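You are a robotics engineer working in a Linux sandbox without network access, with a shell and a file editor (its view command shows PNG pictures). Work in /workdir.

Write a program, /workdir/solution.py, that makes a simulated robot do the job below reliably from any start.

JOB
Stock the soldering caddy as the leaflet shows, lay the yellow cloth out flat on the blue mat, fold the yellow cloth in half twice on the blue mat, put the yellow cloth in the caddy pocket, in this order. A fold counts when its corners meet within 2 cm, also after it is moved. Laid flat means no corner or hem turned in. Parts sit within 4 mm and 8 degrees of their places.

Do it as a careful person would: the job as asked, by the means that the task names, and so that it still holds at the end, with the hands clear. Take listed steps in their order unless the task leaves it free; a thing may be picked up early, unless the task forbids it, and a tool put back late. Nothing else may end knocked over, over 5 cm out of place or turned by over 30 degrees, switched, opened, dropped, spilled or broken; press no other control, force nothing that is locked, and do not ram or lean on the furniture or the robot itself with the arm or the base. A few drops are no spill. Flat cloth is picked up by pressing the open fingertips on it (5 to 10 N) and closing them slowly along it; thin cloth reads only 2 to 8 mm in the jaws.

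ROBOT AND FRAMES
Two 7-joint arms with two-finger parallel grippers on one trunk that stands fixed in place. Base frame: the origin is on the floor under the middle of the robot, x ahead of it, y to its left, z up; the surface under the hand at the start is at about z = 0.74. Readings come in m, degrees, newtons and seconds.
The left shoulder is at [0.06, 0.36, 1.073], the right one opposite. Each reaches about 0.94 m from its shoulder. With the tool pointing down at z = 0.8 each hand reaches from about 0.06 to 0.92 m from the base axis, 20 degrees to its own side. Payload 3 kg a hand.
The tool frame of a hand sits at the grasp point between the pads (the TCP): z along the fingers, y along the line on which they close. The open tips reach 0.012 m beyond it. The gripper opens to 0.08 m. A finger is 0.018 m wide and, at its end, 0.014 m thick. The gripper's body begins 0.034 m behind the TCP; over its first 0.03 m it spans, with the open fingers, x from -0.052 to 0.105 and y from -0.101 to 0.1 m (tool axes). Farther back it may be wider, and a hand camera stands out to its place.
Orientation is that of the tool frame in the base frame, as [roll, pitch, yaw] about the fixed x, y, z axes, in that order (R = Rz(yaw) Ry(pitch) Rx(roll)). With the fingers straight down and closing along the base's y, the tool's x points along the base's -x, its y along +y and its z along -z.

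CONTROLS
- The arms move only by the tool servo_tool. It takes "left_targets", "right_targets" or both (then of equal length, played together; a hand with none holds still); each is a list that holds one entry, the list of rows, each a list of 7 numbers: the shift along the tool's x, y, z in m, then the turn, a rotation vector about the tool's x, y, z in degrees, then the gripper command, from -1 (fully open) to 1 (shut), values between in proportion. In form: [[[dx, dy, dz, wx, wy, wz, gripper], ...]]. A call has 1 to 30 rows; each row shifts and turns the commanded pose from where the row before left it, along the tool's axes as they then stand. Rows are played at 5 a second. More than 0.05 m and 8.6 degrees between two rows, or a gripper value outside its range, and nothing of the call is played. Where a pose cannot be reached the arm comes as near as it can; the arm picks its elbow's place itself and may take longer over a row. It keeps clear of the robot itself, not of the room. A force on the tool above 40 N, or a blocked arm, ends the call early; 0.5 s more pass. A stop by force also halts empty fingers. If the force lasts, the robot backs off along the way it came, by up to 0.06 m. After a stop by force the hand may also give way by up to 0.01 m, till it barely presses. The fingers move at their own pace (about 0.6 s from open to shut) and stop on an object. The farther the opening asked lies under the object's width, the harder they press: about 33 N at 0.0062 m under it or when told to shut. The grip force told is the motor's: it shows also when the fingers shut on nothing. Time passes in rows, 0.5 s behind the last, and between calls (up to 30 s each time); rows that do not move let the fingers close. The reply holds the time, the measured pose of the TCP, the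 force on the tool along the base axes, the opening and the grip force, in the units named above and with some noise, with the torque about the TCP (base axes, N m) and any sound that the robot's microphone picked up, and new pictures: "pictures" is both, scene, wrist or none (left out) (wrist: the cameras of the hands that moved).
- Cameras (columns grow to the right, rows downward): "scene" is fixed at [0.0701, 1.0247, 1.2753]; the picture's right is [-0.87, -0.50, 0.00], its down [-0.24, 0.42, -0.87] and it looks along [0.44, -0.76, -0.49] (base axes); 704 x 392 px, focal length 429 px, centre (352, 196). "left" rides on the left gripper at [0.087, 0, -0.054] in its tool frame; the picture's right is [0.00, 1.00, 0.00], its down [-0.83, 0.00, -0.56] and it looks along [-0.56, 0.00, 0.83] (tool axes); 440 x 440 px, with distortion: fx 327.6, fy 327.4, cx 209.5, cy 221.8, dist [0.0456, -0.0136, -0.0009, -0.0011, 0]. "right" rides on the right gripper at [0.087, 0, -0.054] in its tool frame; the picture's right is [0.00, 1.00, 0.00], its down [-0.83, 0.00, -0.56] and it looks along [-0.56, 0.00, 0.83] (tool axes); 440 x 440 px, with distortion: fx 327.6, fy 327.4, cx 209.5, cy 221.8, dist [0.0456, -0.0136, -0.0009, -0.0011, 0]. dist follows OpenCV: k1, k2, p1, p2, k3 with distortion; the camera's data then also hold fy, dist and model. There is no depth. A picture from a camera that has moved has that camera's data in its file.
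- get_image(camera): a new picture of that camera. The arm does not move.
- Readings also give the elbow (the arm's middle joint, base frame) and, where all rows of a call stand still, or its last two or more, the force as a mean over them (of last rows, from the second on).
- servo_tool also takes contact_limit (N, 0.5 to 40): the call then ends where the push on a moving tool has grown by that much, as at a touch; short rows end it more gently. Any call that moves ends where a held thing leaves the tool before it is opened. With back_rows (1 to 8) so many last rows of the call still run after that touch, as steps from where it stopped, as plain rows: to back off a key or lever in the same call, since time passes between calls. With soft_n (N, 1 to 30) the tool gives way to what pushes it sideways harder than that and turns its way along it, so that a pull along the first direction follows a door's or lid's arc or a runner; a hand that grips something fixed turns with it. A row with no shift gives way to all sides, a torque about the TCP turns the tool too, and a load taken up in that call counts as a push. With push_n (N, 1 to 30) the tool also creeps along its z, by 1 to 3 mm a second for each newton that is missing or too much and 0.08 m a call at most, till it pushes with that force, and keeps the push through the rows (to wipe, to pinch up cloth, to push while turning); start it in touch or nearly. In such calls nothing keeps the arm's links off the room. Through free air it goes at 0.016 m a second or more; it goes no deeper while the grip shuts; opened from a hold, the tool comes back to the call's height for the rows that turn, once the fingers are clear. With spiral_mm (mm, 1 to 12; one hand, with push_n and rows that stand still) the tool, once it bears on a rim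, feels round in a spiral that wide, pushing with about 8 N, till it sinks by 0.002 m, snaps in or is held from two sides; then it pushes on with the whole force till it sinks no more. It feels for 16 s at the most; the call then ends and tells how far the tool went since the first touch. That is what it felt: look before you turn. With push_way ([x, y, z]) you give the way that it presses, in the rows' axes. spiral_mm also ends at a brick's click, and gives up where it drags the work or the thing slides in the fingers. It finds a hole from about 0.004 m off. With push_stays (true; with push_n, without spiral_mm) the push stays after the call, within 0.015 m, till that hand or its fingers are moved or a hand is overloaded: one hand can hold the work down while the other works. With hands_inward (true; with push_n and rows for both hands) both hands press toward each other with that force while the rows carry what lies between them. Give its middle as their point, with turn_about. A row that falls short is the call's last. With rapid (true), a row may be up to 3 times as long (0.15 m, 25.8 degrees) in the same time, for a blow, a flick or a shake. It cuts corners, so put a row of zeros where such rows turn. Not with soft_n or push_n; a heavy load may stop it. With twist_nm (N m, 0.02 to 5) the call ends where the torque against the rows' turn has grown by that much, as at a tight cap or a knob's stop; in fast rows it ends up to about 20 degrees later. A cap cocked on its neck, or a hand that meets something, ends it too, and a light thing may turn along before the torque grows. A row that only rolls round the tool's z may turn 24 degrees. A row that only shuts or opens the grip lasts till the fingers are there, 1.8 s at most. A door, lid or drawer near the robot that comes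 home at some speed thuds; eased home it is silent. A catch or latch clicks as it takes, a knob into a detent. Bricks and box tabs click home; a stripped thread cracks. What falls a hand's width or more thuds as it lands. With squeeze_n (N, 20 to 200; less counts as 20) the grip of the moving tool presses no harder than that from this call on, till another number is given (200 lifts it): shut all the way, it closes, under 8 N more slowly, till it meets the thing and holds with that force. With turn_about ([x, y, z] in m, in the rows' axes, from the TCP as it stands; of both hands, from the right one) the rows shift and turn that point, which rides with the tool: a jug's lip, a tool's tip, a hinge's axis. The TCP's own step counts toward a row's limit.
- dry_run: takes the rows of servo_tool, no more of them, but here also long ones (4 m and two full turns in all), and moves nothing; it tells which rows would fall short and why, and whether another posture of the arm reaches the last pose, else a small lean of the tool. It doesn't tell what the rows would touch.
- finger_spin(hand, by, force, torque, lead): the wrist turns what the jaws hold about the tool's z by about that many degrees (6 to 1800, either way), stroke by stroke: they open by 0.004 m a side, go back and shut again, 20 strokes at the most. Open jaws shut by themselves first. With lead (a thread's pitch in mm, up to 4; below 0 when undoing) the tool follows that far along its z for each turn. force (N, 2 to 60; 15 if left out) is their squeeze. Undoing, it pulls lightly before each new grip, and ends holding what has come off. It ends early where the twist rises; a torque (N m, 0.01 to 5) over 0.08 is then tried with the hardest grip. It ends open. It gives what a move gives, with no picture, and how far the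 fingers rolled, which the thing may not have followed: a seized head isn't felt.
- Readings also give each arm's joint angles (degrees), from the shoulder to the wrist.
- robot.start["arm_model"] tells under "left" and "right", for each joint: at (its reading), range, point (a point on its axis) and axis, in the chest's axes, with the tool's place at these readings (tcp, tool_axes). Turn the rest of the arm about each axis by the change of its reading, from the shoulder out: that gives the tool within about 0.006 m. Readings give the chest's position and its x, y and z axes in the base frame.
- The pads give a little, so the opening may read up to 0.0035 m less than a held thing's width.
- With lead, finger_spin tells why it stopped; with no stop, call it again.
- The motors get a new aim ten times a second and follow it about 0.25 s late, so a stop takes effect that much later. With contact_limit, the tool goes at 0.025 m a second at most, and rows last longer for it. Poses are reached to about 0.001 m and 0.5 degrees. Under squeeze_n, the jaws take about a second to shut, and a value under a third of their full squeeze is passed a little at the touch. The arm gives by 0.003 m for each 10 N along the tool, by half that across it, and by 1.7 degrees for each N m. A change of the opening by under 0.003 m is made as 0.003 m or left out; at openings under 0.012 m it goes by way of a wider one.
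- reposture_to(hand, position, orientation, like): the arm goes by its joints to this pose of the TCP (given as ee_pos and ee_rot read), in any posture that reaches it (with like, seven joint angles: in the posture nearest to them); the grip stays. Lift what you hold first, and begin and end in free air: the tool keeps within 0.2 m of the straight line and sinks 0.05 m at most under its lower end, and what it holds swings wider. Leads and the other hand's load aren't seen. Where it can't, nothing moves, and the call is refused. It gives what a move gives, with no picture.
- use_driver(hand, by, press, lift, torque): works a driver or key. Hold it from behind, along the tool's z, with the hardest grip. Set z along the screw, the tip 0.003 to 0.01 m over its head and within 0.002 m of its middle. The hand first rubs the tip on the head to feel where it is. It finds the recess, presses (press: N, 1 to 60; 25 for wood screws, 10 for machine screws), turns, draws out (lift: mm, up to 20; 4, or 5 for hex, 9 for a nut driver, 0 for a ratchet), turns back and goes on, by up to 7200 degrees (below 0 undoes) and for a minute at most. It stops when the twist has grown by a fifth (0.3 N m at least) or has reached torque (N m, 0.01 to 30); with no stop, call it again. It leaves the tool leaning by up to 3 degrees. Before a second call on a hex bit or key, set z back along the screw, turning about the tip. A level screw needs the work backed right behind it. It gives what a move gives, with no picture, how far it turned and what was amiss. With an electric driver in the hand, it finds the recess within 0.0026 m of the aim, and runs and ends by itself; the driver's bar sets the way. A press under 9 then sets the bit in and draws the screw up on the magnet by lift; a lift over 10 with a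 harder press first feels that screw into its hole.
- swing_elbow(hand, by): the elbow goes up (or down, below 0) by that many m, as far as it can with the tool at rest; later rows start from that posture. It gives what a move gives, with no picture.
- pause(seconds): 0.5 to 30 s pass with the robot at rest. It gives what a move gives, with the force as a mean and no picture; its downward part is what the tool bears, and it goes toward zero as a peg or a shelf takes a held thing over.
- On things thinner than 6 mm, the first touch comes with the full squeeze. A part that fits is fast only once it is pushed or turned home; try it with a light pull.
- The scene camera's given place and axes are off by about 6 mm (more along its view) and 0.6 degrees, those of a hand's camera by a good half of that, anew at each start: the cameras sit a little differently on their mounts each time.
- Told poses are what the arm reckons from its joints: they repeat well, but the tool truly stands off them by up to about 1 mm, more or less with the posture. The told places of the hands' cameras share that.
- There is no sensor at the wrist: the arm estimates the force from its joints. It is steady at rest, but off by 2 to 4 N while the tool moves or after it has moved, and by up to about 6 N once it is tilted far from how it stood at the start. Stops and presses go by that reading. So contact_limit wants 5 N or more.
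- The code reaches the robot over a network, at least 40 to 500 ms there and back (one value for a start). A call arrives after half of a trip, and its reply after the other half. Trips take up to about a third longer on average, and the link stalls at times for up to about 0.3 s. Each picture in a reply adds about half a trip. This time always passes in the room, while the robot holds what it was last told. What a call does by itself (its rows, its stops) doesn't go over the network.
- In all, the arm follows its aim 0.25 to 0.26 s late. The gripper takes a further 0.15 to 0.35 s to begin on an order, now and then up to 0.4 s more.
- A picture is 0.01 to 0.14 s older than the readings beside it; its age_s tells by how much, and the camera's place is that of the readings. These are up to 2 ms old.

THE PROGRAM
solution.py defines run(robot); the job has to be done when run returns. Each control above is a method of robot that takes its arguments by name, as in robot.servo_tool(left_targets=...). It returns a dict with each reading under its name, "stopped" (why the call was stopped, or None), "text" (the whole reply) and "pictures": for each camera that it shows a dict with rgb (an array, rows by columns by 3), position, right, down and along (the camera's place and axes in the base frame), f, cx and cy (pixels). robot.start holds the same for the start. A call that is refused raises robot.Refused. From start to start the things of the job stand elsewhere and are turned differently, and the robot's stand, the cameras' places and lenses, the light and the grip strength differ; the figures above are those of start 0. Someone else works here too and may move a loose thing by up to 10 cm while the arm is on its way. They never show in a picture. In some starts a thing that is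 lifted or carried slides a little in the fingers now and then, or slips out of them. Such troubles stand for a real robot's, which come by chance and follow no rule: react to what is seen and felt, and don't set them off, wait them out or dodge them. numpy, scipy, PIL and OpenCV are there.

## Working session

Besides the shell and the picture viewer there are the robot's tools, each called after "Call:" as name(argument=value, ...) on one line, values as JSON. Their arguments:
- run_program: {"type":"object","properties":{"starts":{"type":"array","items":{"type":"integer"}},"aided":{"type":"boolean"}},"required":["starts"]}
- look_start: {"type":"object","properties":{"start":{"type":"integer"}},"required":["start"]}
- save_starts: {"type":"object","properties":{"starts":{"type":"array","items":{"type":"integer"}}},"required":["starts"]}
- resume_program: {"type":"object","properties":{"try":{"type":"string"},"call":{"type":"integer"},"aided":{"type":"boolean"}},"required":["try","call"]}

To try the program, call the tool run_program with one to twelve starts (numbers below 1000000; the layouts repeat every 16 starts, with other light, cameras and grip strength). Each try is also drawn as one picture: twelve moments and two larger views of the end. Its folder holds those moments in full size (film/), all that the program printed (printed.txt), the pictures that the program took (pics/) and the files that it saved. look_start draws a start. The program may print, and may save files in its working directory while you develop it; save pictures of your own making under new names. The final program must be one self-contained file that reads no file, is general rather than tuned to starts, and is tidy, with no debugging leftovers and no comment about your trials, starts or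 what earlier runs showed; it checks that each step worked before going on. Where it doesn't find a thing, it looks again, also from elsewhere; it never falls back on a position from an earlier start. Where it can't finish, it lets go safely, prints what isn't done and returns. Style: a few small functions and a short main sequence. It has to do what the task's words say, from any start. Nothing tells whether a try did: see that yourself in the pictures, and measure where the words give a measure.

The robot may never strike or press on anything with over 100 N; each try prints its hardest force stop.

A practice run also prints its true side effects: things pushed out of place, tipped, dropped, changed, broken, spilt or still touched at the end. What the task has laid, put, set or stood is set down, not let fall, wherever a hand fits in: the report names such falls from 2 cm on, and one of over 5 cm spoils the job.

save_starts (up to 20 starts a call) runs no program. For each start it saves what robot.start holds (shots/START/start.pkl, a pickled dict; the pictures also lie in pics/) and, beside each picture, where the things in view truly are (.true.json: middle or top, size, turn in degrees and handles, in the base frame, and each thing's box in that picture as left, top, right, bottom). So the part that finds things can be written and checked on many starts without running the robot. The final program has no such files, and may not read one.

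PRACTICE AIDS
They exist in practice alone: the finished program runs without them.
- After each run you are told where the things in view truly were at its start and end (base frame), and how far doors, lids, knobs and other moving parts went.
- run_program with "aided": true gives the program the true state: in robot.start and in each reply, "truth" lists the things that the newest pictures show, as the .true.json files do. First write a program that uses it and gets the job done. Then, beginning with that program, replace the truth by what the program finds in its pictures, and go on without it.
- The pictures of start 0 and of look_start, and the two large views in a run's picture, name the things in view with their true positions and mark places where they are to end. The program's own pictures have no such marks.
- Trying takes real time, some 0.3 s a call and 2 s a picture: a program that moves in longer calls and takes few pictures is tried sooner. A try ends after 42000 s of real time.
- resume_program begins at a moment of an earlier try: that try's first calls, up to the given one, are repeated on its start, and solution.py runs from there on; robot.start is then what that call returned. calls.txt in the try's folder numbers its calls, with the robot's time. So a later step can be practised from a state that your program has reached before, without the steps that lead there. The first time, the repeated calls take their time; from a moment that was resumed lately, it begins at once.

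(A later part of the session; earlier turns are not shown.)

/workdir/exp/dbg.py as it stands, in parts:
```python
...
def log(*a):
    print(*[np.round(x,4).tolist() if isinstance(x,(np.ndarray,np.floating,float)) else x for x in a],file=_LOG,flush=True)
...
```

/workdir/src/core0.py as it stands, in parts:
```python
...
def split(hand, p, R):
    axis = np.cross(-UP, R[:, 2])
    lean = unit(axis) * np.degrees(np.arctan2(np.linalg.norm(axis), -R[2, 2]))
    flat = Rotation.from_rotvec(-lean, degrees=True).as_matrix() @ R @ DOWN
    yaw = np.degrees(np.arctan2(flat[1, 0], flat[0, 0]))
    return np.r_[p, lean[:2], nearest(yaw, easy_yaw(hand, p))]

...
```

View /workdir/runs/044_start735/film.png

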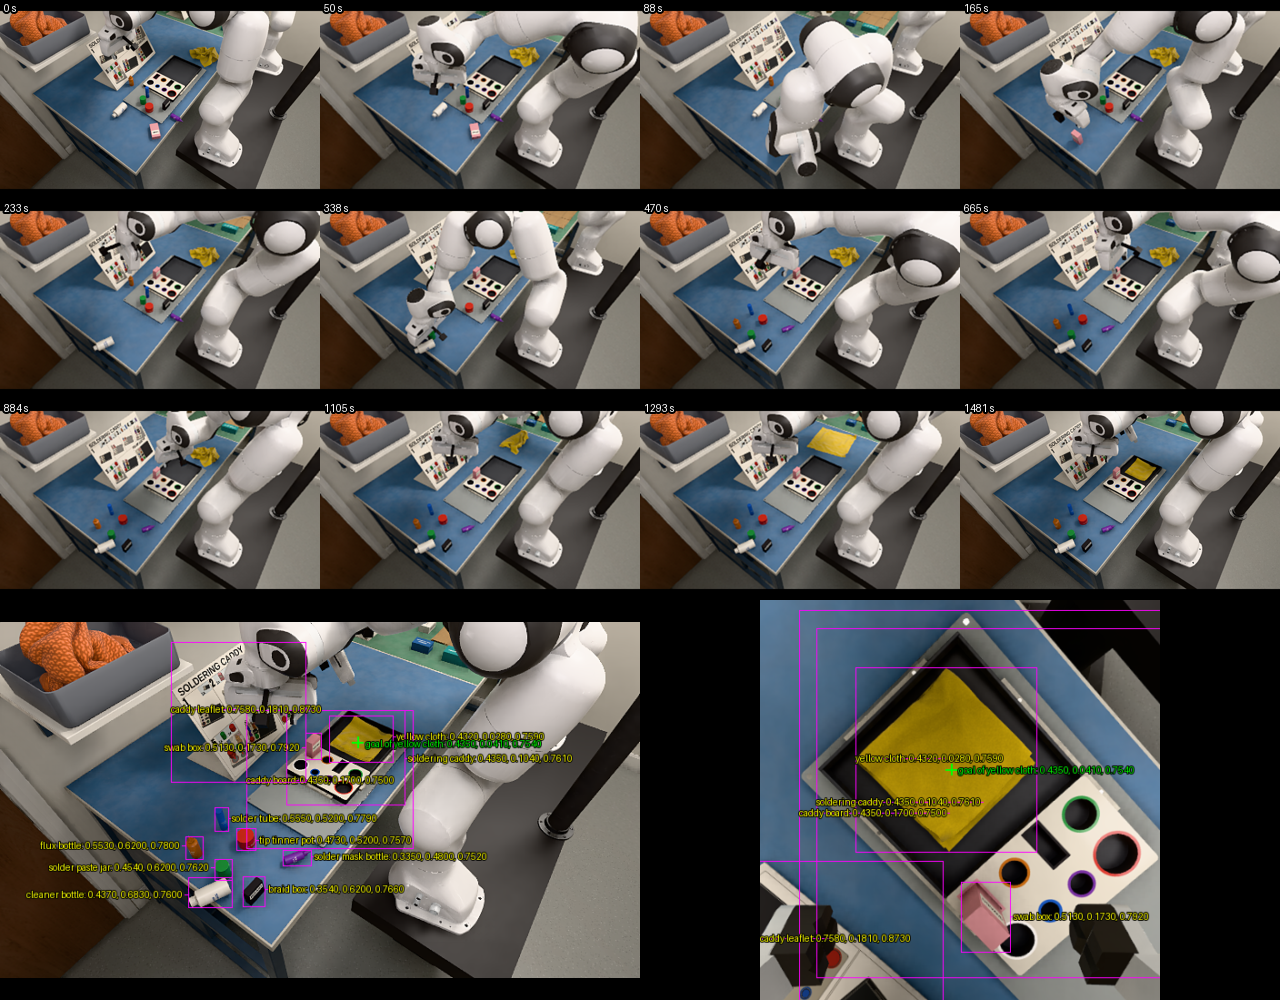

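```bash
cd /workdir && sed -n 76,100p runs/044_start735/log.txt | cut -c1-250; cat runs/044_start735/printed.txt | cut -c1-400 | head; cat ed.py; cat build.sh; cat fake.py | head -60; cat t_smoke.py | head -40
```

```text
== cleaner bottle t 215.7 real 688
  plan cleaner bottle 5.33 471 210 pick [0.415, 0.62, 0.806, 0.0, -0.0, -105.0] 0.1396 put [0.514, 0.236, 0.82, 0.0, -0.0, -104.898] 0.0254 w [0.04, 0.052]
   cleaner bottle again 0.61 moved [0.5 1.1 0. ] gone [] at [0.415, 0.621, 0.786] tilt 0 err [0.5, 0.3, 0.0] true tilt 0
  gripped 0.0400 t 228.6 real 723 | l [0.4153, 0.6219, 0.805] F [-1.8, 0.9, 1.0] w 0.039
  STOP 230.4 stopped in row 5 (left hand): the held thing left the tool; the commanded pose is now the measured one
  in hand 0.00 foot [0.0, 0.0, 0.0] turn [0.0, 0.0, 0.0] w 0.024
   cleaner bottle held at [0.435, 0.543, 0.916] tilt 0 err [-13.9, -135.1, 155.8] true tilt 90
  seated swab box [nan, 1.0, 1.0] 0.40 [-1.3, 0.5, 6.0] 6.3
   cleaner bottle survey 0.31 at [0.678, 0.217, 0.754] tilt 91 err [227.4, -460.2, -6.2] true tilt 90
   flux bottle survey 0.73 at [0.614, 0.294, 0.78] tilt 0 err [1.1, -0.3, 0.5] true tilt 0
   solder tube survey 0.75 at [0.47, 0.32, 0.789] tilt 0 err [0.5, -0.1, 0.0] true tilt 0
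  top braid box [0.108, -0.108, 0.0, -0.0] 0
   braid box survey 0.56 at [0.342, 0.32, 0.776] tilt 0 err [1.2, -0.3, 0.0] true tilt 0
   mask bottle survey 0.83 at [0.252, 0.348, 0.752] tilt 90 err [-0.4, -0.5, -0.0] true tilt 90
   tinner pot survey 0.62 at [0.406, 0.386, 0.768] tilt 0 err [0.8, -0.2, 0.5] true tilt 0
   paste jar survey 0.86 at [0.463, 0.368, 0.772] tilt 0 err [0.7, -0.1, 0.0] true tilt 0
== cleaner bottle t 239.7 real 772
  unwind left [-18.4, 22.4, 32.6, 113.8, -16.2, 48.1, -7.4] [11.8, 19.0, 0.6, 114.1, -0.4, 46.8, -18.2]
   cleaner bottle again 0.29 moved [  0.5 -11.5   0.3] gone [] at [0.679, 0.205, 0.754] tilt 92 err [227.9, -471.7, -6.0] true tilt 90
== flux bottle t 256.8 real 819
  plan flux bottle 5.08 87 201 pick [0.614, 0.294, 0.793, 0.0, 0.0, 0.0] 0.0248 put [0.555, 0.62, 0.793, -0.0, -0.0, 0.0] 0.0324 w [0.028, 0.04]
   flux bottle again 0.65 moved [-0.3  0.6  0. ] gone [] at [0.614, 0.294, 0.78] tilt 0 err [0.8, 0.3, 0.5] true tilt 0
  gripped 0.0280 t 270.1 real 857 | l [0.6142, 0.2943, 0.7932] F [0.2, 1.1, 2.2] w 0.0272
  in hand 0.65 foot [0.9, 0.1, -0.9] turn [0.1, -0.6, -0.0] w 0.0272
   flux bottle held at [0.554, 0.62, 0.83] tilt 0 err [1.4, 0.6, 0.4] true tilt 0
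UNFINISHED stock time
stow_cloth done 1480.4
def sub(f,a,b,n=1):
    s=open(f).read(); assert s.count(a)>=1,(f,a); assert n==0 or s.count(a)==n,(f,a,s.count(a)); open(f,'w').write(s.replace(a,b))
def swap(f,name,new):
    """replace a top-level function or a method (by its def line's start)"""
    import re
    s=open(f).read(); i=s.index(name); i=s.rfind('\n',0,i)+1; ind=len(s[i:])-len(s[i:].lstrip(' '))
    m=re.search(r'\n+(?= {0,%d}[^ \n])'%ind,s[i:]); j=i+m.start() if m else len(s.rstrip('\n'))
    open(f,'w').write(s[:i]+new.strip('\n')+s[j:])
#!/bin/bash
cd /workdir; for f in "$@"; do cat $f; echo; echo; done > solution.py; python3 -m py_compile solution.py && wc -l solution.py
# smoke test: a robot that only integrates rows and hands out saved pictures
from off import *
import pickle
from scipy.spatial.transform import Rotation as Ro
class Fake:
    class Refused(Exception): pass
    def __init__(s,start,files):
        s.start=pickle.load(open(f'/workdir/shots/{start%16}/start.pkl','rb')); s.start['truth']=list(start_truth(start).values()); s.n=dict(s.start); s.files=list(files); s.calls=0
    def servo_tool(s,**k):
        s.calls+=1; n=dict(s.n)
        for h in('left','right'):
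            if h+'_targets' in k:
                rows=k[h+'_targets'][0]; assert 1<=len(rows)<=30,len(rows)
                p=np.array(n[h+'_ee_pos']); R=Ro.from_euler('xyz',n[h+'_ee_rot'],degrees=True)
                for r in rows:
                    assert np.linalg.norm(r[:3])<=.05 and np.linalg.norm(r[3:6])<=8.6,r
                    p=p+R.apply(r[:3]); R=R*Ro.from_rotvec(r[3:6],degrees=True); assert p[2]>.750,p
                n[h+'_ee_pos']=p.round(4).tolist(); n[h+'_ee_rot']=R.as_euler('xyz',degrees=True).round(2).tolist(); n[h+'_grip_width']=max(.004,(1-r[6])*.04)
        if 'left_targets' in k and 'right_targets' in k: assert len(k['left_targets'][0])==len(k['right_targets'][0])
        n['text']=''; n['t']=round(n['t']+len(rows)/5+.7,1); s.n=n; return n
    def reposture_to(s,**k): return s.n
    def dry_run(s,**k): return {'text':'every row is in reach'}
    def get_image(s,camera):
        if s.n[camera+'_ee_pos'][2]>1.1 and len(s.files)>1 or not hasattr(s,'f'): s.f=s.files.pop(0)
        return {'pictures':{camera:shot(s.f)}}
if __name__=='__main__':
    r=Fake(49,[f'runs/010_start49/pics/{k:03d}_right.png' for k in (80,89,97,97,97)])
    S.corner_below=lambda rig,hand,way,outward: rig.pose(hand)[0][:2]+way*.07+outward*.018
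    S.note_truth(r.start); S.run(r); print(r.calls,r.n['t']); print(open('/tmp/off/log.txt').read()[-1500:])
# smoke test of the cloth chain with a synthetic cloth
from fake import *
L=int(sys.argv[1]); S.SLIP=L%2
T=start_truth(L); bc=T['caddy board']['centre']; c=(np.array([bc[0],bc[1]+.035,.772]),np.eye(3)); C=np.array(bc[:2])-[.185,.25]
W={'poly':C+[.2,-.2]+np.array([[0,.06],[.07,0],[.02,-.08],[-.06,-.03]]) if L%2 else S.corners_of(C+[.2,-.2],S.toward(40),.15,.15)}
def setc(poly,own): W['poly']=poly; S.TRUTH['yellow cloth']={'own_corners':np.c_[own,[.745]*4].tolist(),'lies_open':1,'top_z':.75}
class F(Fake):
    def get_image(s,camera):
        p=np.array(s.n[camera+'_ee_pos']); R=Ro.from_euler('xyz',s.n[camera+'_ee_rot'],degrees=True).as_matrix()
        d=dict(position=p+R@S.LENS,right=R@[0,1,0],down=R@[-.829,0,-.559],along=R@[-.559,0,.829],f=327.,cx=215.,cy=220.,rgb=np.zeros((440,440,3),np.uint8)+np.uint8([60,100,140]))
        v=S.View(d,np.zeros(6)); cv2.fillPoly(d['rgb'],[np.int32(v.pixels(np.c_[W['poly'],[.744]*len(W['poly'])])*16)],(220,180,10),shift=4); cv2.fillPoly(d['rgb'],[np.int32(v.pixels(np.array([[C[0]+.41,C[1]+y,.74] for y in (-.12,.3)]+[[C[0]+.7,C[1]+y,.74] for y in (.3,-.12)])))],(220,220,220))
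        return {'pictures':{camera:d}}
r=F(L,[]); del r.start['truth']; r.n.pop('truth'); setc(W['poly'],W['poly'])
def mb(rig):
    b=S.Bench(c,S.leaflet_parts(),[rig.view('left')]); b.grey=np.array([90.,90,90])
    fc=S.fit_caddy; S.set_right_camera(rig,b.parts,c); rig.mount['right']*=0; return b
S.meet_bench=mb
def st(rig,b):
    for p in b.parts: p.pose=b.seat(p,90)
S.stock=st; S.T_CLOTH=1500
def wrap(name,after,before=None):
    f=getattr(S,name)
    def g(*a):
        if before: before(*a)
        x=f(*a); after(*a); return x
    setattr(S,name,g)
wrap('sweep',lambda *a: setc(C+[.2,-.2]+np.array([[.1,.14],[.1,-.14],[-.1,-.05],[-.12,.14]]),W['poly']))
wrap('spread',lambda rig,sh,place,*a: setc(*[S.corners_of(*place,.295,.295)]*2))
def draped(rig,grips,hem,way,*a):
    if grips[-1].layers==1: u=S.across(way); k=S.corners_of(hem+way*.07,u,.295,.145)
    else: k=S.corners_of(hem+way*.07,way,.146,.146)
    setc(k,k)
N=[0]
def pk(rig,t,g,c):
    N[0]+=1; k=S.corners_of(t.bench.pocket,S.toward(2),.147+.03*(N[0]==1),.147); setc(k,k)
wrap('lay_in_pocket',pk)
wrap('fetch_back',lambda *a: setc(C+[.2,-.2]+np.array([[.1,.14],[.1,-.14],[-.1,-.05],[-.12,.14]]),W['poly']))
W['ord']=[0,1,2,3]
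wrap('drape',draped)
S.run(r); print(r.calls,r.n['t']); print('\n'.join(l[:170] for l in open('/tmp/off/log.txt').read().split('\n') if 'state' not in l and 'gaps' not in l and 'close' not in l and 'flat?' not in l)[-3000:])
```

```bash
cd /workdir && cat t_flat2.py; python3 t_flat2.py 2>&1 | cut -c1-170 | head -80; cat off.py
```

```text
import pickle,numpy as np
from numpy.linalg import norm
R=pickle.load(open('flat.pkl','rb'))
def unit(v): return v/norm(v)
def tips(ring,c):
    return np.array([ring[np.argmax(ring@unit(unit(c[i]-c[i-1])+unit(c[i]-c[(i+1)%4])))] for i in range(4)])
def sides(p): return norm(p-np.roll(p,-1,0),axis=1)
def dent(ring,c):
    d=[]
    for i in range(4):
        e=unit(c[(i+1)%4]-c[i]); n=np.array([e[1],-e[0]]); n*=np.sign((c.mean(0)-c[i])@n); d.append((ring-c[i])@n)
    return np.min(d,0).max()
for r in R:
    t,c,ring=r['t'],r['c'],r['ring']; p=tips(ring,c)
    r['s']=sides(t).min(); r['z']=t[:,2].max()-.74; r['sxy']=sides(t[:,:2]).min()
    r['f']=dict(flaw=r['flaw'],tipside=.295-sides(p).min(),cside=.295-sides(c).min(),miss=max(norm(ring-k,axis=1).min() for k in c),area=(1-r['area'])*.2,dent=dent(ring,c))
if __name__=='__main__':
    good=np.array([r['s']>=.2835 and r['z']<.016 for r in R]); print(good.sum(),len(R))
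    F={k:np.array([r['f'][k] for r in R]) for k in R[0]['f']}
    F['mix']=np.max([F['tipside'],F['miss']*1.3,F['area']*2.5,F['dent']*.8],0)
    F['sum']=(F['tipside']+F['miss']+F['area']*2+F['dent']*.5)/2
    for k,f in F.items():
        o=np.argsort(f); print(k.ljust(8),'corr %.2f'%np.corrcoef(f,[r['s'] for r in R])[0,1],' '.join('%d:%d(%.1f)'%(n,good[o[:n]].sum(),f[o[n]]*1000) for n in(15,25,35,50,65,80,100)))
    o=np.argsort(F['sum'])
    for i in o[:70]:
        r=R[i]; print(r['run'],r['pic'],r['tag'][:1] or '-','s%d z'%(r['s']*1000),((r['t'][:,2]-.74)*1000).round().astype(int),*['%s %.1f'%(k[:3],F[k][i]*1000) for k in F if k not in('mix',)],'' if good[i] else 'BAD')
35 235
flaw     corr -0.67 15:10(4.6) 25:15(5.6) 35:18(6.6) 50:19(7.5) 65:21(8.3) 80:22(9.4) 100:26(10.6)
tipside  corr -0.77 15:8(6.3) 25:13(7.7) 35:16(8.7) 50:22(11.6) 65:25(13.1) 80:31(14.0) 100:33(15.6)
cside    corr -0.67 15:7(0.5) 25:10(0.9) 35:13(1.4) 50:20(2.1) 65:21(3.2) 80:26(4.0) 100:29(5.2)
miss     corr -0.48 15:8(4.2) 25:11(4.7) 35:15(5.6) 50:17(6.4) 65:19(7.3) 80:21(8.0) 100:22(9.1)
area     corr -0.60 15:8(0.3) 25:11(0.6) 35:14(1.2) 50:20(1.7) 65:24(2.3) 80:26(2.9) 100:30(3.8)
dent     corr -0.44 15:9(4.1) 25:12(4.7) 35:15(5.3) 50:18(5.9) 65:20(6.4) 80:21(6.9) 100:21(7.9)
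mix      corr -0.74 15:10(7.3) 25:14(8.7) 35:17(11.4) 50:20(13.6) 65:26(15.3) 80:27(16.9) 100:29(18.6)
sum      corr -0.78 15:10(8.1) 25:13(10.0) 35:18(12.0) 50:20(14.3) 65:27(16.8) 80:30(19.0) 100:31(20.2)
044_733 304 F s292 z [4 4 3 1] fla 3.5 tip 3.0 csi -2.3 mis 3.9 are -1.9 den 2.6 sum 2.2 
044_733 536 F s283 z [10  9 26 11] fla 4.0 tip 1.2 csi 0.2 mis 4.2 are -1.2 den 4.8 sum 2.7 BAD
044_733 293 - s291 z [6 4 3 6] fla 3.5 tip 3.2 csi 1.4 mis 3.4 are -0.7 den 2.2 sum 3.2 
044_732 389 F s292 z [4 1 5 6] fla 3.9 tip 3.6 csi -0.1 mis 3.0 are -0.5 den 3.3 sum 3.6 
044_720 369 F s284 z [ 9 13  1  5] fla 3.4 tip 2.4 csi -0.3 mis 5.8 are -1.2 den 4.1 sum 3.9 
044_732 378 - s291 z [11  1  5 13] fla 4.6 tip 5.2 csi 1.7 mis 3.0 are 0.5 den 2.6 sum 5.3 
044_733 526 - s280 z [14  8 25 14] fla 4.6 tip 2.7 csi 0.6 mis 4.3 are 0.4 den 7.3 sum 5.7 BAD
039_641 566 - s282 z [15  4 10 13] fla 3.1 tip 6.7 csi 3.4 mis 2.7 are 0.7 den 2.3 sum 6.0 BAD
044_724 632 F s282 z [ 3 18 12  7] fla 7.6 tip 5.3 csi -1.4 mis 8.8 are -2.0 den 5.8 sum 6.5 BAD
044_720 358 - s281 z [12 13  1 13] fla 3.9 tip 4.7 csi 1.4 mis 5.9 are 0.6 den 3.9 sum 6.9 BAD
043_707 287 F s285 z [14  6  1  6] fla 2.5 tip 6.7 csi 2.0 mis 3.1 are 0.9 den 4.8 sum 7.0 
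043_697 197 F s288 z [10  1  1 12] fla 5.2 tip 2.8 csi 2.2 mis 4.8 are 1.2 den 8.3 sum 7.0 
044_734 259 F s291 z [7 1 1 1] fla 4.5 tip 6.9 csi 3.2 mis 3.0 are 1.8 den 2.8 sum 7.5 
039_650 356 - s289 z [14  1  1 12] fla 5.2 tip 6.5 csi 0.5 mis 4.5 are 1.2 den 3.1 sum 7.5 
039_650 346 - s289 z [14  1  1 12] fla 5.2 tip 6.8 csi 0.5 mis 4.6 are 1.2 den 2.9 sum 7.6 
039_641 558 - s282 z [15  4 10 13] fla 6.3 tip 6.3 csi 3.1 mis 6.7 are 0.5 den 4.3 sum 8.1 BAD
043_697 184 - s286 z [13  1  1 17] fla 5.2 tip 6.1 csi 1.0 mis 4.7 are 1.4 den 5.4 sum 8.1 BAD
043_701 237 - s287 z [13  2  1  1] fla 5.2 tip 6.0 csi 0.1 mis 5.6 are 1.4 den 4.0 sum 8.2 
039_655 563 - s266 z [11  1  1 19] fla 5.9 tip 8.5 csi 1.0 mis 5.8 are 0.1 den 3.7 sum 8.2 BAD
043_710 313 F s286 z [11  4 13  7] fla 4.2 tip 6.0 csi 4.0 mis 4.6 are 1.5 den 6.1 sum 8.3 
044_721 469 F s282 z [ 9  1 19  5] fla 5.4 tip 8.0 csi 4.5 mis 5.8 are 0.3 den 4.8 sum 8.4 BAD
043_698 336 - s285 z [17  1  1  4] fla 3.2 tip 5.7 csi 2.7 mis 4.1 are 2.4 den 5.7 sum 8.8 BAD
043_690 172 - s280 z [ 3  5  2 21] fla 6.6 tip 6.9 csi 2.7 mis 6.0 are 0.9 den 5.8 sum 8.8 BAD
044_734 248 - s285 z [13  1  1 12] fla 4.1 tip 8.1 csi 3.7 mis 3.0 are 3.3 den 2.2 sum 9.4 
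044_721 458 - s285 z [18  1 18  2] fla 5.3 tip 7.5 csi 5.1 mis 5.1 are 2.3 den 4.2 sum 9.6 BAD
039_640 393 - s266 z [ 7  5  4 14] fla 3.5 tip 8.7 csi 2.2 mis 3.4 are 2.8 den 4.8 sum 10.0 BAD
039_643 574 - s279 z [14 15 21  6] fla 5.8 tip 6.3 csi 1.6 mis 9.6 are 0.7 den 6.3 sum 10.2 BAD
043_701 228 - s287 z [13  2  1  1] fla 8.1 tip 7.4 csi 0.7 mis 7.4 are 1.8 den 4.7 sum 10.4 
043_698 149 F s288 z [6 1 1 7] fla 5.2 tip 7.7 csi 5.0 mis 5.2 are 2.7 den 5.4 sum 10.6 
044_721 603 F s283 z [ 1  7  1 14] fla 8.6 tip 8.9 csi 4.6 mis 6.8 are 1.7 den 4.3 sum 10.6 
043_710 301 - s284 z [16  5 12 11] fla 7.3 tip 7.0 csi 2.4 mis 6.9 are 2.2 den 6.7 sum 10.8 BAD
044_728 653 F s288 z [ 1  3  3 12] fla 6.4 tip 9.3 csi -0.7 mis 10.3 are -0.6 den 6.6 sum 10.9 
044_724 621 - s277 z [16 18 12 15] fla 6.5 tip 9.4 csi 1.2 mis 8.2 are 0.2 den 7.8 sum 10.9 BAD
043_697 341 - s286 z [ 1  1 12  1] fla 3.8 tip 9.1 csi 4.0 mis 3.5 are 3.5 den 4.9 sum 11.0 
044_722 445 - s278 z [14 10 15 12] fla 6.4 tip 12.4 csi 4.8 mis 6.9 are 1.2 den 4.6 sum 12.0 BAD
044_731 399 - s281 z [10  8 12 15] fla 7.2 tip 8.1 csi 2.8 mis 6.4 are 3.3 den 5.9 sum 12.0 BAD
043_707 274 - s279 z [20  6  1 13] fla 5.6 tip 8.5 csi 3.3 mis 8.6 are 2.1 den 5.7 sum 12.1 BAD
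039_642 612 - s279 z [12  7  1 12] fla 6.0 tip 11.7 csi 0.9 mis 8.2 are 0.9 den 6.8 sum 12.6 BAD
044_720 349 - s276 z [12  9  1 13] fla 8.9 tip 8.7 csi 1.3 mis 10.9 are 1.0 den 8.1 sum 12.8 BAD
039_655 547 - s262 z [11  1  1 18] fla 8.6 tip 12.9 csi 1.4 mis 8.4 are 0.8 den 6.0 sum 12.9 BAD
039_653 775 - s281 z [10 11 11  5] fla 7.4 tip 8.0 csi 2.8 mis 6.8 are 3.8 den 6.9 sum 12.9 BAD
043_698 136 - s283 z [15  1  1 15] fla 7.8 tip 8.4 csi 4.6 mis 5.5 are 4.7 den 5.6 sum 13.0 BAD
043_688 151 - s282 z [ 1 11 10 13] fla 5.0 tip 11.3 csi 4.5 mis 3.5 are 4.6 den 4.8 sum 13.2 BAD
044_722 456 F s281 z [ 5 10 15  7] fla 7.4 tip 15.3 csi -0.5 mis 8.8 are -0.5 den 6.5 sum 13.2 BAD
044_728 642 - s278 z [10  2  3 20] fla 9.4 tip 11.1 csi 1.1 mis 10.1 are 0.6 den 8.9 sum 13.5 BAD
044_722 391 - s288 z [ 8  1 11  3] fla 11.9 tip 13.7 csi -1.2 mis 11.7 are -1.2 den 8.8 sum 13.7 
043_705 194 F s284 z [ 4  1  1 10] fla 5.6 tip 11.5 csi 4.0 mis 6.9 are 3.4 den 5.2 sum 13.9 
039_642 601 - s279 z [14  7  1 12] fla 10.3 tip 11.1 csi 1.4 mis 10.3 are 1.7 den 7.1 sum 14.2 BAD
044_721 589 - s276 z [ 1  8  1 19] fla 8.6 tip 14.0 csi 4.9 mis 6.5 are 2.9 den 4.3 sum 14.2 BAD
043_698 349 F s282 z [8 1 1 1] fla 7.1 tip 15.6 csi 6.1 mis 6.0 are 2.4 den 4.4 sum 14.3 BAD
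039_641 538 - s280 z [8 1 6 1] fla 9.2 tip 12.6 csi 0.3 mis 12.4 are -0.4 den 8.6 sum 14.3 BAD
043_715 351 - s279 z [12 11  1  9] fla 9.6 tip 13.0 csi 5.5 mis 7.3 are 2.6 den 6.1 sum 14.3 BAD
039_653 767 - s281 z [10 11 11  5] fla 8.2 tip 8.6 csi 2.8 mis 8.6 are 4.1 den 6.8 sum 14.4 BAD
044_729 424 - s277 z [13  1  1 21] fla 7.1 tip 9.2 csi 4.6 mis 7.5 are 4.9 den 4.7 sum 14.4 BAD
044_722 371 - s288 z [12  1 11  3] fla 10.2 tip 13.1 csi 1.8 mis 11.2 are 0.3 den 7.9 sum 14.4 
039_641 526 - s280 z [8 1 6 1] fla 8.7 tip 14.0 csi 0.7 mis 12.1 are -0.4 den 8.3 sum 14.7 BAD
044_722 704 - s286 z [14  6  7  6] fla 11.0 tip 13.6 csi 1.2 mis 9.8 are 0.6 den 10.1 sum 14.9 
044_722 363 - s288 z [12  1 11  3] fla 9.9 tip 15.2 csi 1.5 mis 11.0 are -0.1 den 8.1 sum 15.0 
044_722 712 - s286 z [14  6  7  6] fla 11.7 tip 14.5 csi 1.9 mis 10.2 are 0.7 den 9.6 sum 15.5 
043_688 317 - s287 z [7 1 1 8] fla 7.4 tip 10.9 csi 9.5 mis 4.7 are 6.7 den 5.3 sum 15.8 
044_731 410 F s280 z [ 3  8 13  5] fla 8.8 tip 14.7 csi 1.4 mis 9.0 are 1.7 den 9.7 sum 15.9 BAD
043_692 168 - s282 z [ 1  3  1 14] fla 6.7 tip 12.9 csi 8.8 mis 4.3 are 6.0 den 7.3 sum 16.4 BAD
044_726 476 - s284 z [2 5 1 7] fla 9.4 tip 13.4 csi -0.3 mis 13.4 are 0.5 den 10.5 sum 16.6 
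044_722 411 - s269 z [1 1 1 1] fla 7.8 tip 14.0 csi 6.7 mis 7.1 are 3.9 den 8.7 sum 16.6 BAD
043_692 242 - s285 z [ 1 12  6 14] fla 7.9 tip 8.3 csi 6.4 mis 9.3 are 4.9 den 12.1 sum 16.7 
043_692 331 - s268 z [ 1 15 15  3] fla 7.1 tip 15.9 csi 4.2 mis 8.4 are 3.2 den 6.1 sum 16.8 BAD
043_698 315 - s278 z [ 8  1  9 10] fla 11.3 tip 16.4 csi 7.5 mis 7.0 are 3.9 den 5.8 sum 17.0 BAD
043_715 363 F s282 z [ 1 10  1  7] fla 8.0 tip 12.6 csi 3.4 mis 7.9 are 4.5 den 10.3 sum 17.3 BAD
039_642 433 - s284 z [8 1 1 1] fla 6.5 tip 12.7 csi 5.3 mis 7.6 are 5.7 den 6.1 sum 17.4 
043_690 185 F s281 z [ 1  5  2 13] fla 7.6 tip 15.3 csi 14.2 mis 5.5 are 5.4 den 6.9 sum 17.5 BAD
# offline helpers: load solution.py as a module, load saved pictures as shots
import json,glob,os,cv2,numpy as np,importlib.util,sys
os.makedirs('/tmp/off',exist_ok=True); _c=os.getcwd(); os.chdir('/tmp/off')
spec=importlib.util.spec_from_file_location('S','/workdir/solution.py'); S=importlib.util.module_from_spec(spec); spec.loader.exec_module(S); os.chdir(_c)
def shot(f):
    j=json.load(open(f[:-3]+'json')); d={k:(np.array(v) if isinstance(v,list) else v) for k,v in j.items()}
    d['rgb']=np.ascontiguousarray(cv2.imread(f)[:,:,::-1]); return d
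def view(f): return S.View(shot(f),np.zeros(6))
def start_truth(s):
    T={}
    for f in glob.glob(f'/workdir/shots/{s%16}/pics/*.true.json'):
        d=json.load(open(f)); d=d if isinstance(d,list) else d.get('things',d)
        for t in d: T[t['name']]=t
    return T
def pics(run,cam='right'): return sorted(glob.glob(run+f'/pics/*{cam}.png'),key=lambda f:int(os.path.basename(f).split('_')[0]))
def grid(ims,cols,out='/workdir/v/m.png'):
    ims=list(ims)
    while len(ims)%cols: ims.append(ims[0]*0)
    cv2.imwrite(out,np.vstack([np.hstack(ims[i:i+cols]) for i in range(0,len(ims),cols)]))
def wview(f,opening=.08,mount=np.zeros(6)):
    s=shot(f); C=np.c_[s['right'],s['down'],s['along']]; T=np.array([[0,1,0],[-.829,0,-.559],[-.559,0,.829]]).T
    R=S.Rotation.from_matrix(C@T.T).as_matrix(); p=s['position']-R@S.LENS
    v=S.View(s,mount,p+S.fingers(opening)@R.T); v.tool=(p,R); return v
def draw(v,solids,im=None,k=2,col=(0,255,255)):
    if im is None: im=cv2.resize(v.shot['rgb'][:,:,::-1],None,fx=k,fy=k,interpolation=cv2.INTER_CUBIC)
    for c in solids: cv2.polylines(im,[cv2.convexHull(np.int32(((v.pixels(c)+.5)*k-.5)*16))],True,col,1,cv2.LINE_AA,shift=4)
    return im
```

```bash
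cd /workdir && ./lc.sh 044 720 721 722 729 733 | cut -c1-260; grep -E "^(TWICE|stack gaps|POCKET|draped)" runs/046*/log.txt
```

```text
== 720
0.32
0.32 P0.9 short w3.3/5.0 T120-264 F
0.46 P0.7 !left w4.0/2.3 T158-175 F
0.69 P2.3 short w3.0/3.3 T156-167 ended ended ended F
0.73 P2.5 !left w11.6/8.3 T182-196 F
0.93 z37,14,1,9 s215 [a0.93 290,287 m39 d31] [a0.93 290,287 m39 d31] P3.1 w4.0/3.0 T242-251 F
0.97 z1,1,15,1 s276 [a0.96 286,290 m6 d5] >0.97 z1,1,15,1 s276 [a0.97 290,291 m8 d5] [a0.97 290,291 m8 d5] >0.99 z1,1,2,1 s276 rm45 [a0.98 291,290 m10 d6] P4.5 w3.0/11.6 T273-282 F
0.99 z12,9,1,13 s276 [a0.98 289,294 m9 d6] >0.99 z12,9,1,13 s276 [a0.99 293,295 m9 d6]~ >0.99 z12,13,1,13 s281 [a1.00 294,295 m4 d2] [a1.00 294,295 m4 d2] >1.0 z9,13,1,5 s284 rm59 [a1.01 296,295 m3 d2]
   AIM off [3,-1.6] len [285,297] z [9,13,5,1] w 0.044 open 1.0 short w3.0/3.0 T261-263 ONCE gaps [4,14,292,295,295,298] z [15,1,4,7] folded? [2.7,1.9,1.8,1.3] missing [2,3,1,1] 1.008 lacks7 lacks4 lacks0 w3.6/2.3 T110-119 TWICE gaps [4,15,16,18,18,20] z [18,2
== 721
0.28
0.28 SWr w4.3
0.43 P1.8 w1.6/4.3 T183-283 F
0.38 SWr w2.7 short
0.31 P0.5 w2.3/4.3 T167-238 F
0.59 P1.9 w2.3/3.5 T166-175 F
0.75 P2.7 !left w2.3/2.7 T197-215 F
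0.91 z2,14,29,23 s238 [a0.90 286,278 m17 d18] >0.91 z2,14,29,23 s238 [a0.92 288,279 m17 d18]~~ >0.93 z2,17,5,23 s272 [a0.94 288,282 m10 d9]~ >0.94 z2,16,5,23 s272 [a0.94 288,282 m9 d8] [a0.94 288,282 m9 d8] >0.95 z1,16,5,9 s277 rm54 [a0.95 291,282 m11 d9] P4.0
0.95 z16,1,2,1 s272 [a0.94 281,293 m11 d9] >0.95 z16,1,2,1 s272 [a0.96 284,294 m12 d10]~ >0.96 z11,1,2,1 s272 [a0.97 286,293 m7 d5] [a0.97 286,293 m7 d5] >0.98 z2,1,2,1 s273 rm-6 [a0.98 292,293 m13 d9] P4.8 short !left w9.4/2.3 T269-278 F
0.98 z1,18,2,18 s285 [a0.98 291,293 m7 d5] >0.98 z1,18,2,18 s285 [a0.99 293,294 m5 d4] [a0.99 293,294 m5 d4] >1.0 z1,19,5,9 s282 rm46 [a1.00 296,292 m5 d4]
   AIM off [-1.5,5.3] len [295,282] z [1,9,5,19] w 0.044 open 1.0 w2.7/2.7 T257-263 ONCE gaps [7,10,294,294,297,298] z [3,1,10,10] folded? [4,2.2,4,0.6] missing [3,3,1,1] 1.014 lacks6 lacks0 w5.1/2.0 T114-123 TWICE gaps [8,8,12,31,38,39] z [7,8,11,15] folded? 
0.27 FETCH w2.0
0.57 P2.2 w2.7/3.5 T186-242 F
0.84 [a0.85 288,269 m32 d32] [a0.85 288,269 m32 d32] P3.1 w3.1/3.5 T194-208 F short
0.96 z3,6,1,18 s265 [a0.96 292,287 m11 d11] >0.96 z3,6,1,18 s265 [a0.96 292,288 m9 d11]~~ >0.98 z1,8,1,19 s276 [a0.99 294,291 m9 d6] [a0.99 294,291 m9 d6] short short >0.98 z1,7,1,14 s283 rm45 [a0.99 293,294 m9 d6]
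   AIM off [0.5,-2.8] len [290,283] z [7,1,1,14] w 0.044 open 0.98 w2.7/2.7 T260-263 ONCE gaps [3,18,290,292,294,297] z [5,5,6,21] folded? [3.4,0.3,3.4,1.2] missing [3,4,1,1] 1.008 lacks4 lacks0 !force w5.9/2.0 T117-125 TWICE gaps [5,9,34,38,39,43] z [4,4,1,1]
0.29 SWr w3.1 short
0.32 P1.6 w3.9/4.3 T183-185 F
0.36 P1.8 short w3.1/3.9 ended T182-200 ended F ended
== 722
0.29
0.29 SWr w2.8 short
0.44 P1.0 w7.2/3.6 T195-222 F
0.67 P3.4 !force w2.8/3.6 T273-283 F
0.97 z1,4,14,1 s274 [a0.96 288,290 m12 d8] >0.97 z1,4,14,1 s274 [a0.96 289,290 m11 d7]~ >0.97 z1,4,12,1 s275 [a0.97 290,290 m7 d6] [a0.97 290,290 m7 d6] >0.97 z1,4,9,1 s275 rm-2 [a0.96 290,291 m15 d10] P4.9 !left w2.8/10.0 T271-280 F
0.99 z3,11,1,12 s288 [a0.99 290,296 m6 d3] >0.99 z3,11,1,12 s288 [a1.00 294,296 m10 d7]~ >0.99 z3,11,1,12 s288 [a1.00 293,296 m10 d7]~ >1.0 z3,11,1,12 s288 [a1.00 293,296 m12 d8] [a1.00 293,296 m12 d8] >1.0 z3,11,1,8 s288 rm51 [a1.01 296,296 m12 d8] P4.7 w3.2/
0.99 z1,1,1,1 s269 [a0.97 290,292 m10 d6] >0.99 z1,1,1,1 s269 [a0.98 292,293 m8 d7] [a0.98 292,293 m8 d7] >0.98 z1,1,5,1 s270 rm45 [a0.97 292,293 m16 d17] P4.7 w3.2/3.2 T272-281 F short
0.98 z12,15,10,14 s278 [a0.98 290,295 m7 d9] >0.98 z12,15,10,14 s278 [a0.99 291,296 m6 d4] [a0.99 291,296 m6 d4] >0.99 z7,15,10,5 s281 rm61 [a1.00 295,296 m7 d5]
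   AIM off [2.5,7] len [292,281] z [10,5,15,7] w 0.044 open 0.99 !force w2.8/2.8 T259-261 ONCE gaps [7,15,294,294,297,297] z [16,1,1,8] folded? [4.2,1.4,3.2,2] missing [2,3,1,0] 1.01 lacks3 lacks0 !force regrip w1.6/2.4 FAILED
0.48 SWrtop w2.0 short
0.44 P0.9 !left w8.0/3.6 T155-162 F
0.59 P1.5 w3.2/2.4 T201-245 F
0.44 P1.9 w5.6/3.2 T205-211 F
0.54 SWr w3.2 short
0.58 P1.1 short w2.4/3.2 T186-207 F
0.59 P2.1 w2.4/2.8 T162-241 F
0.89 z9,9,10,10 s266 [a0.91 286,277 m26 d20] >0.89 z9,9,10,10 s266 [a0.90 284,278 m27 d20] short~~ >0.93 z4,8,9,9 s278 [a0.94 285,286 m9 d10] [a0.94 285,286 m9 d10] >0.94 z4,8,10,10 s278 rm46 [a0.95 282,291 m10 d9] P3.7 w2.4/3.6 T269-284 F short
0.97 z1,1,2,1 s271 [a0.96 288,293 m11 d10] >0.97 z1,1,2,1 s271 [a0.97 287,294 m14 d9]~ >0.98 z5,1,4,1 s265 [a0.98 290,296 m23 d17]~ >0.98 z6,1,4,1 s260 [a0.97 291,295 m32 d23] [a0.97 291,295 m32 d23] P4.8 short w3.2/2.8 T275-280 F
0.98 z7,14,14,13 s280 [a0.99 292,295 m10 d10] >0.98 z7,14,14,13 s280 [a0.99 293,296 m12 d13]~~ >0.99 z6,14,6,7 s286 [a1.00 293,296 m11 d9]~ >0.99 z6,14,6,7 s286 [a1.00 293,296 m12 d9] [a1.00 293,296 m12 d9] !left >0.99 z7,10,4,7 s287 rm46 [a0.99 293,295 m18 d1
0.96 z1,1,6,5 s277 [a0.96 287,292 m6 d6] >0.96 z1,1,6,5 s277 [a0.96 286,293 m7 d5] [a0.96 286,293 m7 d5] >0.96 z1,1,8,7 s279 rm6 [a0.96 286,291 m10 d7]
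   AIM off [2.9,4.2] len [279,282] z [1,1,7,8] w 0.044 open 0.96 w2.8/2.8 T251-256 ONCE gaps [26,27,293,293,296,298] z [1,3,1,5] folded? [3.3,13.6,2.3,10.4] missing [4,7,1,1] 1.081
== 729
0.26
0.26 SWr w3.6
0.35 P1.8 w10.1/4.2 T191-214 F short
0.67 P1.1 w2.3/1.8 T205-279 F
0.7 P2.6 w3.9/2.6 T200-210 F
0.94 z12,1,1,12 s245 [a0.93 284,290 m17 d16] >0.94 z12,1,1,12 s245 [a0.95 290,290 m17 d16]~~ >0.94 z12,1,1,9 s248 [a0.95 289,289 m14 d12]~~ >0.93 z12,1,1,8 s248 [a0.94 287,289 m14 d11] [a0.94 287,289 m14 d11] >0.95 z6,1,1,7 s248 rm27 [a0.96 292,290 m15 d13] P3
0.97 z1,19,17,1 s256 [a0.95 287,291 m14 d10] >0.97 z1,19,17,1 s256 [a0.97 290,292 m11 d9]~~ short >0.98 z1,21,13,1 s277 [a0.97 290,292 m7 d4] [a0.97 290,292 m7 d4] short >0.96 z1,14,1,1 s278 rm32 [a0.96 286,291 m8 d6]
   AIM off [0.5,-2] len [278,291] z [1,1,14,1] w 0.044 open 0.96 w3.1/2.6 T252-254 ONCE gaps [14,17,292,294,295,297] z [4,17,1,4] folded? [2.1,-0.2,-0.7,0.7] missing [3,8,6,1] 0.98 lacks7 lacks7 lacks7 w2.1/3.9 FAILED
0.45 SWrtop regrip w3.1
0.39 P0.9 w2.9/3.9 ended T208-280 F
0.44 P1.0 w2.9/2.6 T194-227 F
0.5 P-0.1 !force w2.9/2.3 T253-267 N
0.53 P2.1 short w1.8/3.4 T147-153 F
0.68 P2.6 w2.9/2.3 T141-143 ended F ended short
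0.72 P1.7 w9.4/2.9 T199-220 F short
0.77 P2.3 w3.1/8.3 T166-170 F
0.81 P3.1 w2.3/3.9 T204-210 F
0.84 P2.3 w3.6/8.6 T190-196 F
0.95 z1,1,11,16 s248 [a0.95 286,293 m16 d14] >0.95 z1,1,11,16 s248 [a0.96 289,293 m20 d18]~x >0.95 z1,1,11,16 s248 [a0.96 289,294 m20 d18]~x >0.95 z1,1,11,16 s248 [a0.96 289,293 m20 d18] [a0.96 289,293 m20 d18] SWr w2.6
0.46 P0.9 w2.6/2.9 T145-166 F
0.7 P2.2 w2.6/3.6 T211-222 F
0.95 z1,11,12,21 s275 [a0.95 285,289 m10 d14] >0.95 z1,11,12,21 s275 [a0.96 291,289 m11 d12]~~ >0.93 z2,11,9,17 s273 [a0.93 284,287 m9 d6] [a0.93 284,287 m9 d6] P3.7 w3.4/3.4 T267-280 F
0.98 z3,13,1,1 s273 [a0.96 288,294 m12 d8] >0.98 z3,13,1,1 s273 [a0.97 289,295 m10 d8]~ >0.98 z2,13,1,1 s277 [a0.98 290,293 m7 d7] [a0.98 290,293 m7 d7] short >0.98 z1,13,1,1 s277 rm34 [a0.97 290,292 m8 d8]
   AIM off [0.4,-5.7] len [277,278] z [1,13,1,1] w 0.044 open 0.98 w2.1/2.3 T253-253 ONCE gaps [13,18,280,283,295,298] z [13,1,7,2] folded? [0.5,3.2,0.4,-0.4] missing [4,4,2,0] 1.0 lacks-2 w6.2/2.1 T118-128 TWICE gaps [14,18,20,27,34,39] z [17,4,1,3] folded? [
== 733
0.27
0.27 SWr !left w5.0
0.34 P1.0 w4.3/4.0 T156-216 F
0.83 P3.1 short w11.5/8.3 T258-282 F
1.0 z4,6,6,3 s291 [a0.99 291,294 m4 d2] >1.0 z4,6,6,3 s291 [a1.00 294,295 m3 d2] [a1.00 294,295 m3 d2] >1.0 z4,4,1,3 s292 rm39 [a1.01 296,296 m4 d2]
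   AIM off [-0.5,-0.3] len [296,293] z [4,4,3,1] w 0.044 open 1.0 w2.9/2.9 T258-274 ONCE gaps [6,6,291,293,295,296] z [1,6,13,8] folded? [5.1,1.4,4.3,2.1] missing [3,3,1,0] 1.02 lacks5 lacks0 w4.0/2.2 T115-124 TWICE gaps [7,12,14,17,17,20] z [5,12,1,4] folded?
0.27 FETCH w2.2
0.33 P1.0 w2.5/4.0 T220-280 F
0.59 P2.2 short w3.6/1.8 ended ended ended ended ended ended T178-199 F
0.7 P2.3 !left w2.5/7.6 T168-175 F
0.75 P2.6 !left w2.5/10.8 T132-134 F
0.68 P2.2 w3.6/2.9 T155-228 F
0.94 z1,3,1,1 s245 [a0.94 286,291 m30 d20] >0.94 z1,3,1,1 s245 [a0.95 287,292 m28 d20]~ >0.96 z1,1,1,1 s247 [a0.97 291,294 m25 d17]~~ >0.95 z1,2,1,1 s252 [a0.97 291,293 m28 d19] [a0.97 291,293 m28 d19] P4.6 !left w2.5/2.9 T270-280 F
0.96 z14,25,9,14 s259 [a0.97 289,294 m26 d18] >0.96 z14,25,9,14 s259 [a0.99 293,295 m26 d18]~ >0.97 z14,25,8,14 s280 [a1.00 293,296 m3 d6] [a1.00 293,296 m3 d6] >0.99 z11,26,9,10 s283 rm26 [a1.01 295,295 m4 d3]
   AIM off [0.2,5.2] len [288,283] z [9,10,26,11] w 0.044 open 0.99 w2.9/2.9 T256-255 short ONCE gaps [12,15,294,294,297,297] z [12,1,1,16] folded? [4.6,0.9,0.2,4.7] missing [4,2,1,2] 1.01 lacks1 w5.8/2.2 T120-129 TWICE gaps [17,20,23,24,24,34] z [1,17,18,29] 
0.27 FETCH w2.2
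0.37 P1.3 short w4.0/2.9 T135-139 F
0.61 P1.7 w2.2/4.0 !left T161-208 F
0.41 P1.6 w4.0/6.5 T137-276 F
0.48 SWr w3.6
0.44 P0.9 w2.9/3.2 T164-179 F
0.47 P1.9 w4.0/4.7 ended ended T142-146 ended ended F
0.49 P0.5 w3.2/2.9 T165-168 N
draped gaps [7, 9, 9, 11, 16, 17] xy [[643, -180], [638, -187], [632, -191], [644, -187]] z [6, 3, 1, 12] top 31 open 0.25
TWICE gaps [7, 9, 9, 10, 16, 16] xy [[643, -181], [638, -187], [632, -191], [643, -188]] z [7, 3, 1, 12] top 17 open 0.27
stack gaps [9, 12, 12, 13, 13, 20] xy [[647, -179], [643, -186], [632, -191], [636, -184]] z [6, 1, 1, 11] top 26 open 0.23
POCKET gaps [6, 10, 13, 15, 15, 16] xy [[562, 104], [558, 101], [548, 101], [548, 106]] z [21, 17, 15, 27] top 33 open 0.26
```

```bash
cd /workdir
for s in 720 721 724 726 731 732 733 734 735; do python3 - $s <<'P'
import sys,re,numpy as np
T=open('runs/044_start%s/log.txt'%sys.argv[1]).read()
c=np.array(eval(re.search(r'SETUP \d+ (.*)',T)[1])[0][:2])+[0,-.164]
L=T.split('\n')
for k,l in enumerate(L):
    if l.startswith('POCKET'):
        xy=np.array(eval(re.search(r' xy (\[\[.*?\]\])',l)[1]))
        print(sys.argv[1],(xy-c*1000).mean(0).round(),L[k+1].strip(),L[k+2].strip()[:60],[x.split('top')[1][:4] for x in L[:k] if x.startswith('TWICE')][-1:],[x.strip()[:50] for x in L[:k] if 'pocket room' in x][-1])
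P
done; cat t_pocket.py | head -30; cat t_ter.py | head -30
```

```text
720 [73. 44.] inside 0.0973 folded? [5.8, 4.8, 4.5, 5.8] missing [7.0, 7.0, 2.0, 5.0] 1. [' 26 '] pocket room [0.014999999664723873, 0.0149999996647
721 [61. 54.] inside 0.096 folded? [7.6, 15.0, 5.4, 5.8] missing [8.0, 3.0, 8.0, 11.0]  [' 28 '] pocket room [0.014999999664723873, 0.0149999996647
724 [68. 41.] inside 0.0957 folded? [3.5, 7.8, 4.5, 7.3] missing [6.0, 6.0, 7.0, 6.0] 1. [' 26 '] pocket room [0.014999999664723873, 0.0149999996647
726 [68. 48.] inside 0.103 folded? [12.0, 13.9, 6.4, 4.0] missing [9.0, 6.0, 4.0, 7.0]  [' 25 '] pocket room [0.015599999576807022, 0.0149999996647
731 [68. 42.] inside 0.1029 folded? [11.7, 6.9, 8.9, 8.3] missing [9.0, 4.0, 4.0, 12.0]  [' 22 '] pocket room [0.015599999576807022, 0.0149999996647
732 [72. 46.] inside 0.096 folded? [11.4, 7.0, 6.3, 3.4] missing [8.0, 7.0, 4.0, 3.0] 1 [' 23 '] pocket room [0.015599999576807022, 0.0170000009238
733 [67. 50.] inside 0.104 folded? [13.9, 13.4, 22.7, 16.5] missing [10.0, 3.0, 3.0, 13 [' 19 '] pocket room [0.015599999576807022, 0.0149999996647
733 [65. 50.] inside 0.1051 folded? [17.2, 13.2, 22.9, 16.4] missing [7.0, 6.0, 1.0, 0.0 [' 29 '] pocket room [0.014999999664723873, 0.0170000009238
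734 [65. 60.] inside 0.0914 folded? [6.4, 8.0, 5.8, 4.2] missing [7.0, 2.0, 6.0, 9.0] 1. [' 27 '] pocket room [0.01600000075995922, 0.01499999966472
735 [63. 56.] inside 0.0897 folded? [5.7, 7.3, 4.4, 2.5] missing [8.0, 3.0, 3.0, 4.0] 1. [' 26 '] pocket room [0.017000000923871994, 0.0170000009238
from off import *
import itertools,warnings; warnings.simplefilter('ignore')
globals().update({k:v for k,v in vars(S).items() if k[0]!='_' and k not in('view','log')})
LAY=[(.40,-.08),(.35,.02),(.35,.07),(.30,-.08),(.25,-.03),(.35,-.13),(.30,-.13),(.25,-.08)]
v0=view('runs/033_start525/pics/178_right.png')
for x0,ye in LAY:
    b=Bench((np.array([x0+.185,ye+.285,.772]),np.eye(3)),leaflet_parts(),[v0]); b.free=(b.grid[...,0]<x0+.37)|(b.grid[...,1]<ye-.16)
    for p in b.parts: p.pose=b.seat(p,90)
    T=Terrain(b,b.solids()); res=[]
    for line,sg,ll,lr,dy in itertools.product((80,90,100),(1,-1),(-8,0,8,16,22),(22,28),(-.012,0)):
        way=-across(toward(line))*sg; c=b.pocket+[0,dy]; foot=c+way*.047; P={}
        for h,s,l in (('left',1,ll),('right',-1,lr)):
            inward=-toward(line)*s; R=leaned(tool(heading(inward)),inward,l); P[h]=(above(foot+toward(line)*s*.062,.014+.012+tip_depth(R,.002)),R)
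        room=min(min(T.room_for_hand((p+np.r_[way*k,0],R),o) for k,o in ((0,.004),(.008,.03))) for p,R in P.values())
        reach=min(reach_left(h,*P[h]) for h in P); ap=arms_apart(P['left'],P['right'])
        res.append((min(room,reach+.01,(ap-.035)),line,sg,ll,lr,dy,room,reach,ap))
    res.sort(reverse=True); print((x0,ye),[np.round(r,3).tolist()[1:] for r in res[:2]], 'lean>=16:',[np.round(r,3).tolist()[1:] for r in res if r[3]>=16][:1])
# terrains of run 039 (cached in v/free.pkl)
from off import *
import pickle,functools
@functools.cache
def terrain(s):
    T=start_truth(s); bc=T['caddy board']['centre']; c=(np.array([bc[0],bc[1]+.035,.772]),np.eye(3)); run='runs/039_start%d'%s
    b=S.Bench(c,S.leaflet_parts(),[wview(pics(run,'left')[1])]); b.grey=np.array([90.,90,90])
    F=pickle.load(open('v/free.pkl','rb')) if os.path.exists('v/free.pkl') else {}
    if s not in F:
        R=pics(run)[1:]; w=[f for f in R[3:] if view(f).at[2]>1.19][:1]
        for f in pics(run,'left')[1:2]+pics(run,'left')[5:8]+w: b.note(wview(f))
        F[s]=b.free; pickle.dump(F,open('v/free.pkl','wb'))
    b.free=F[s].copy()
    for p in b.parts: p.pose=b.seat(p,90)
    return S.Terrain(b,b.solids())
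STARTS=[640,641,642,643,644,646,648,650,651,652,653,655]
```

```bash
cd /workdir && cp src/f_cloth.py src/f_cloth_047.py && cp src/e_shape.py src/e_shape_047.py && cp src/d_stock.py src/d_stock_047.py && cp src/d_find.py src/d_find_047.py && ls v/ | head -20 && grep -n "LIGHT\|BACK\|back()" src/f_cloth.py
```

```text
a.png
b.png
cal.pkl
free.pkl
m.png
m2.png
poses.pkl
scenes0.png
scenes1.png
train.npz
152:    rig.play({"left": [(p + out * s, R, LIGHT) for s in np.r_[[0] * 4, np.linspace(0, BACK, 5), BACK]]})
467:        carry.move(arc + [(carry.start + way * 0.18, 0.01, carry.line)] * 3 + arc[::-1] + [(carry.start - u * 0.004, back(), carry.line)], 0.12)
```

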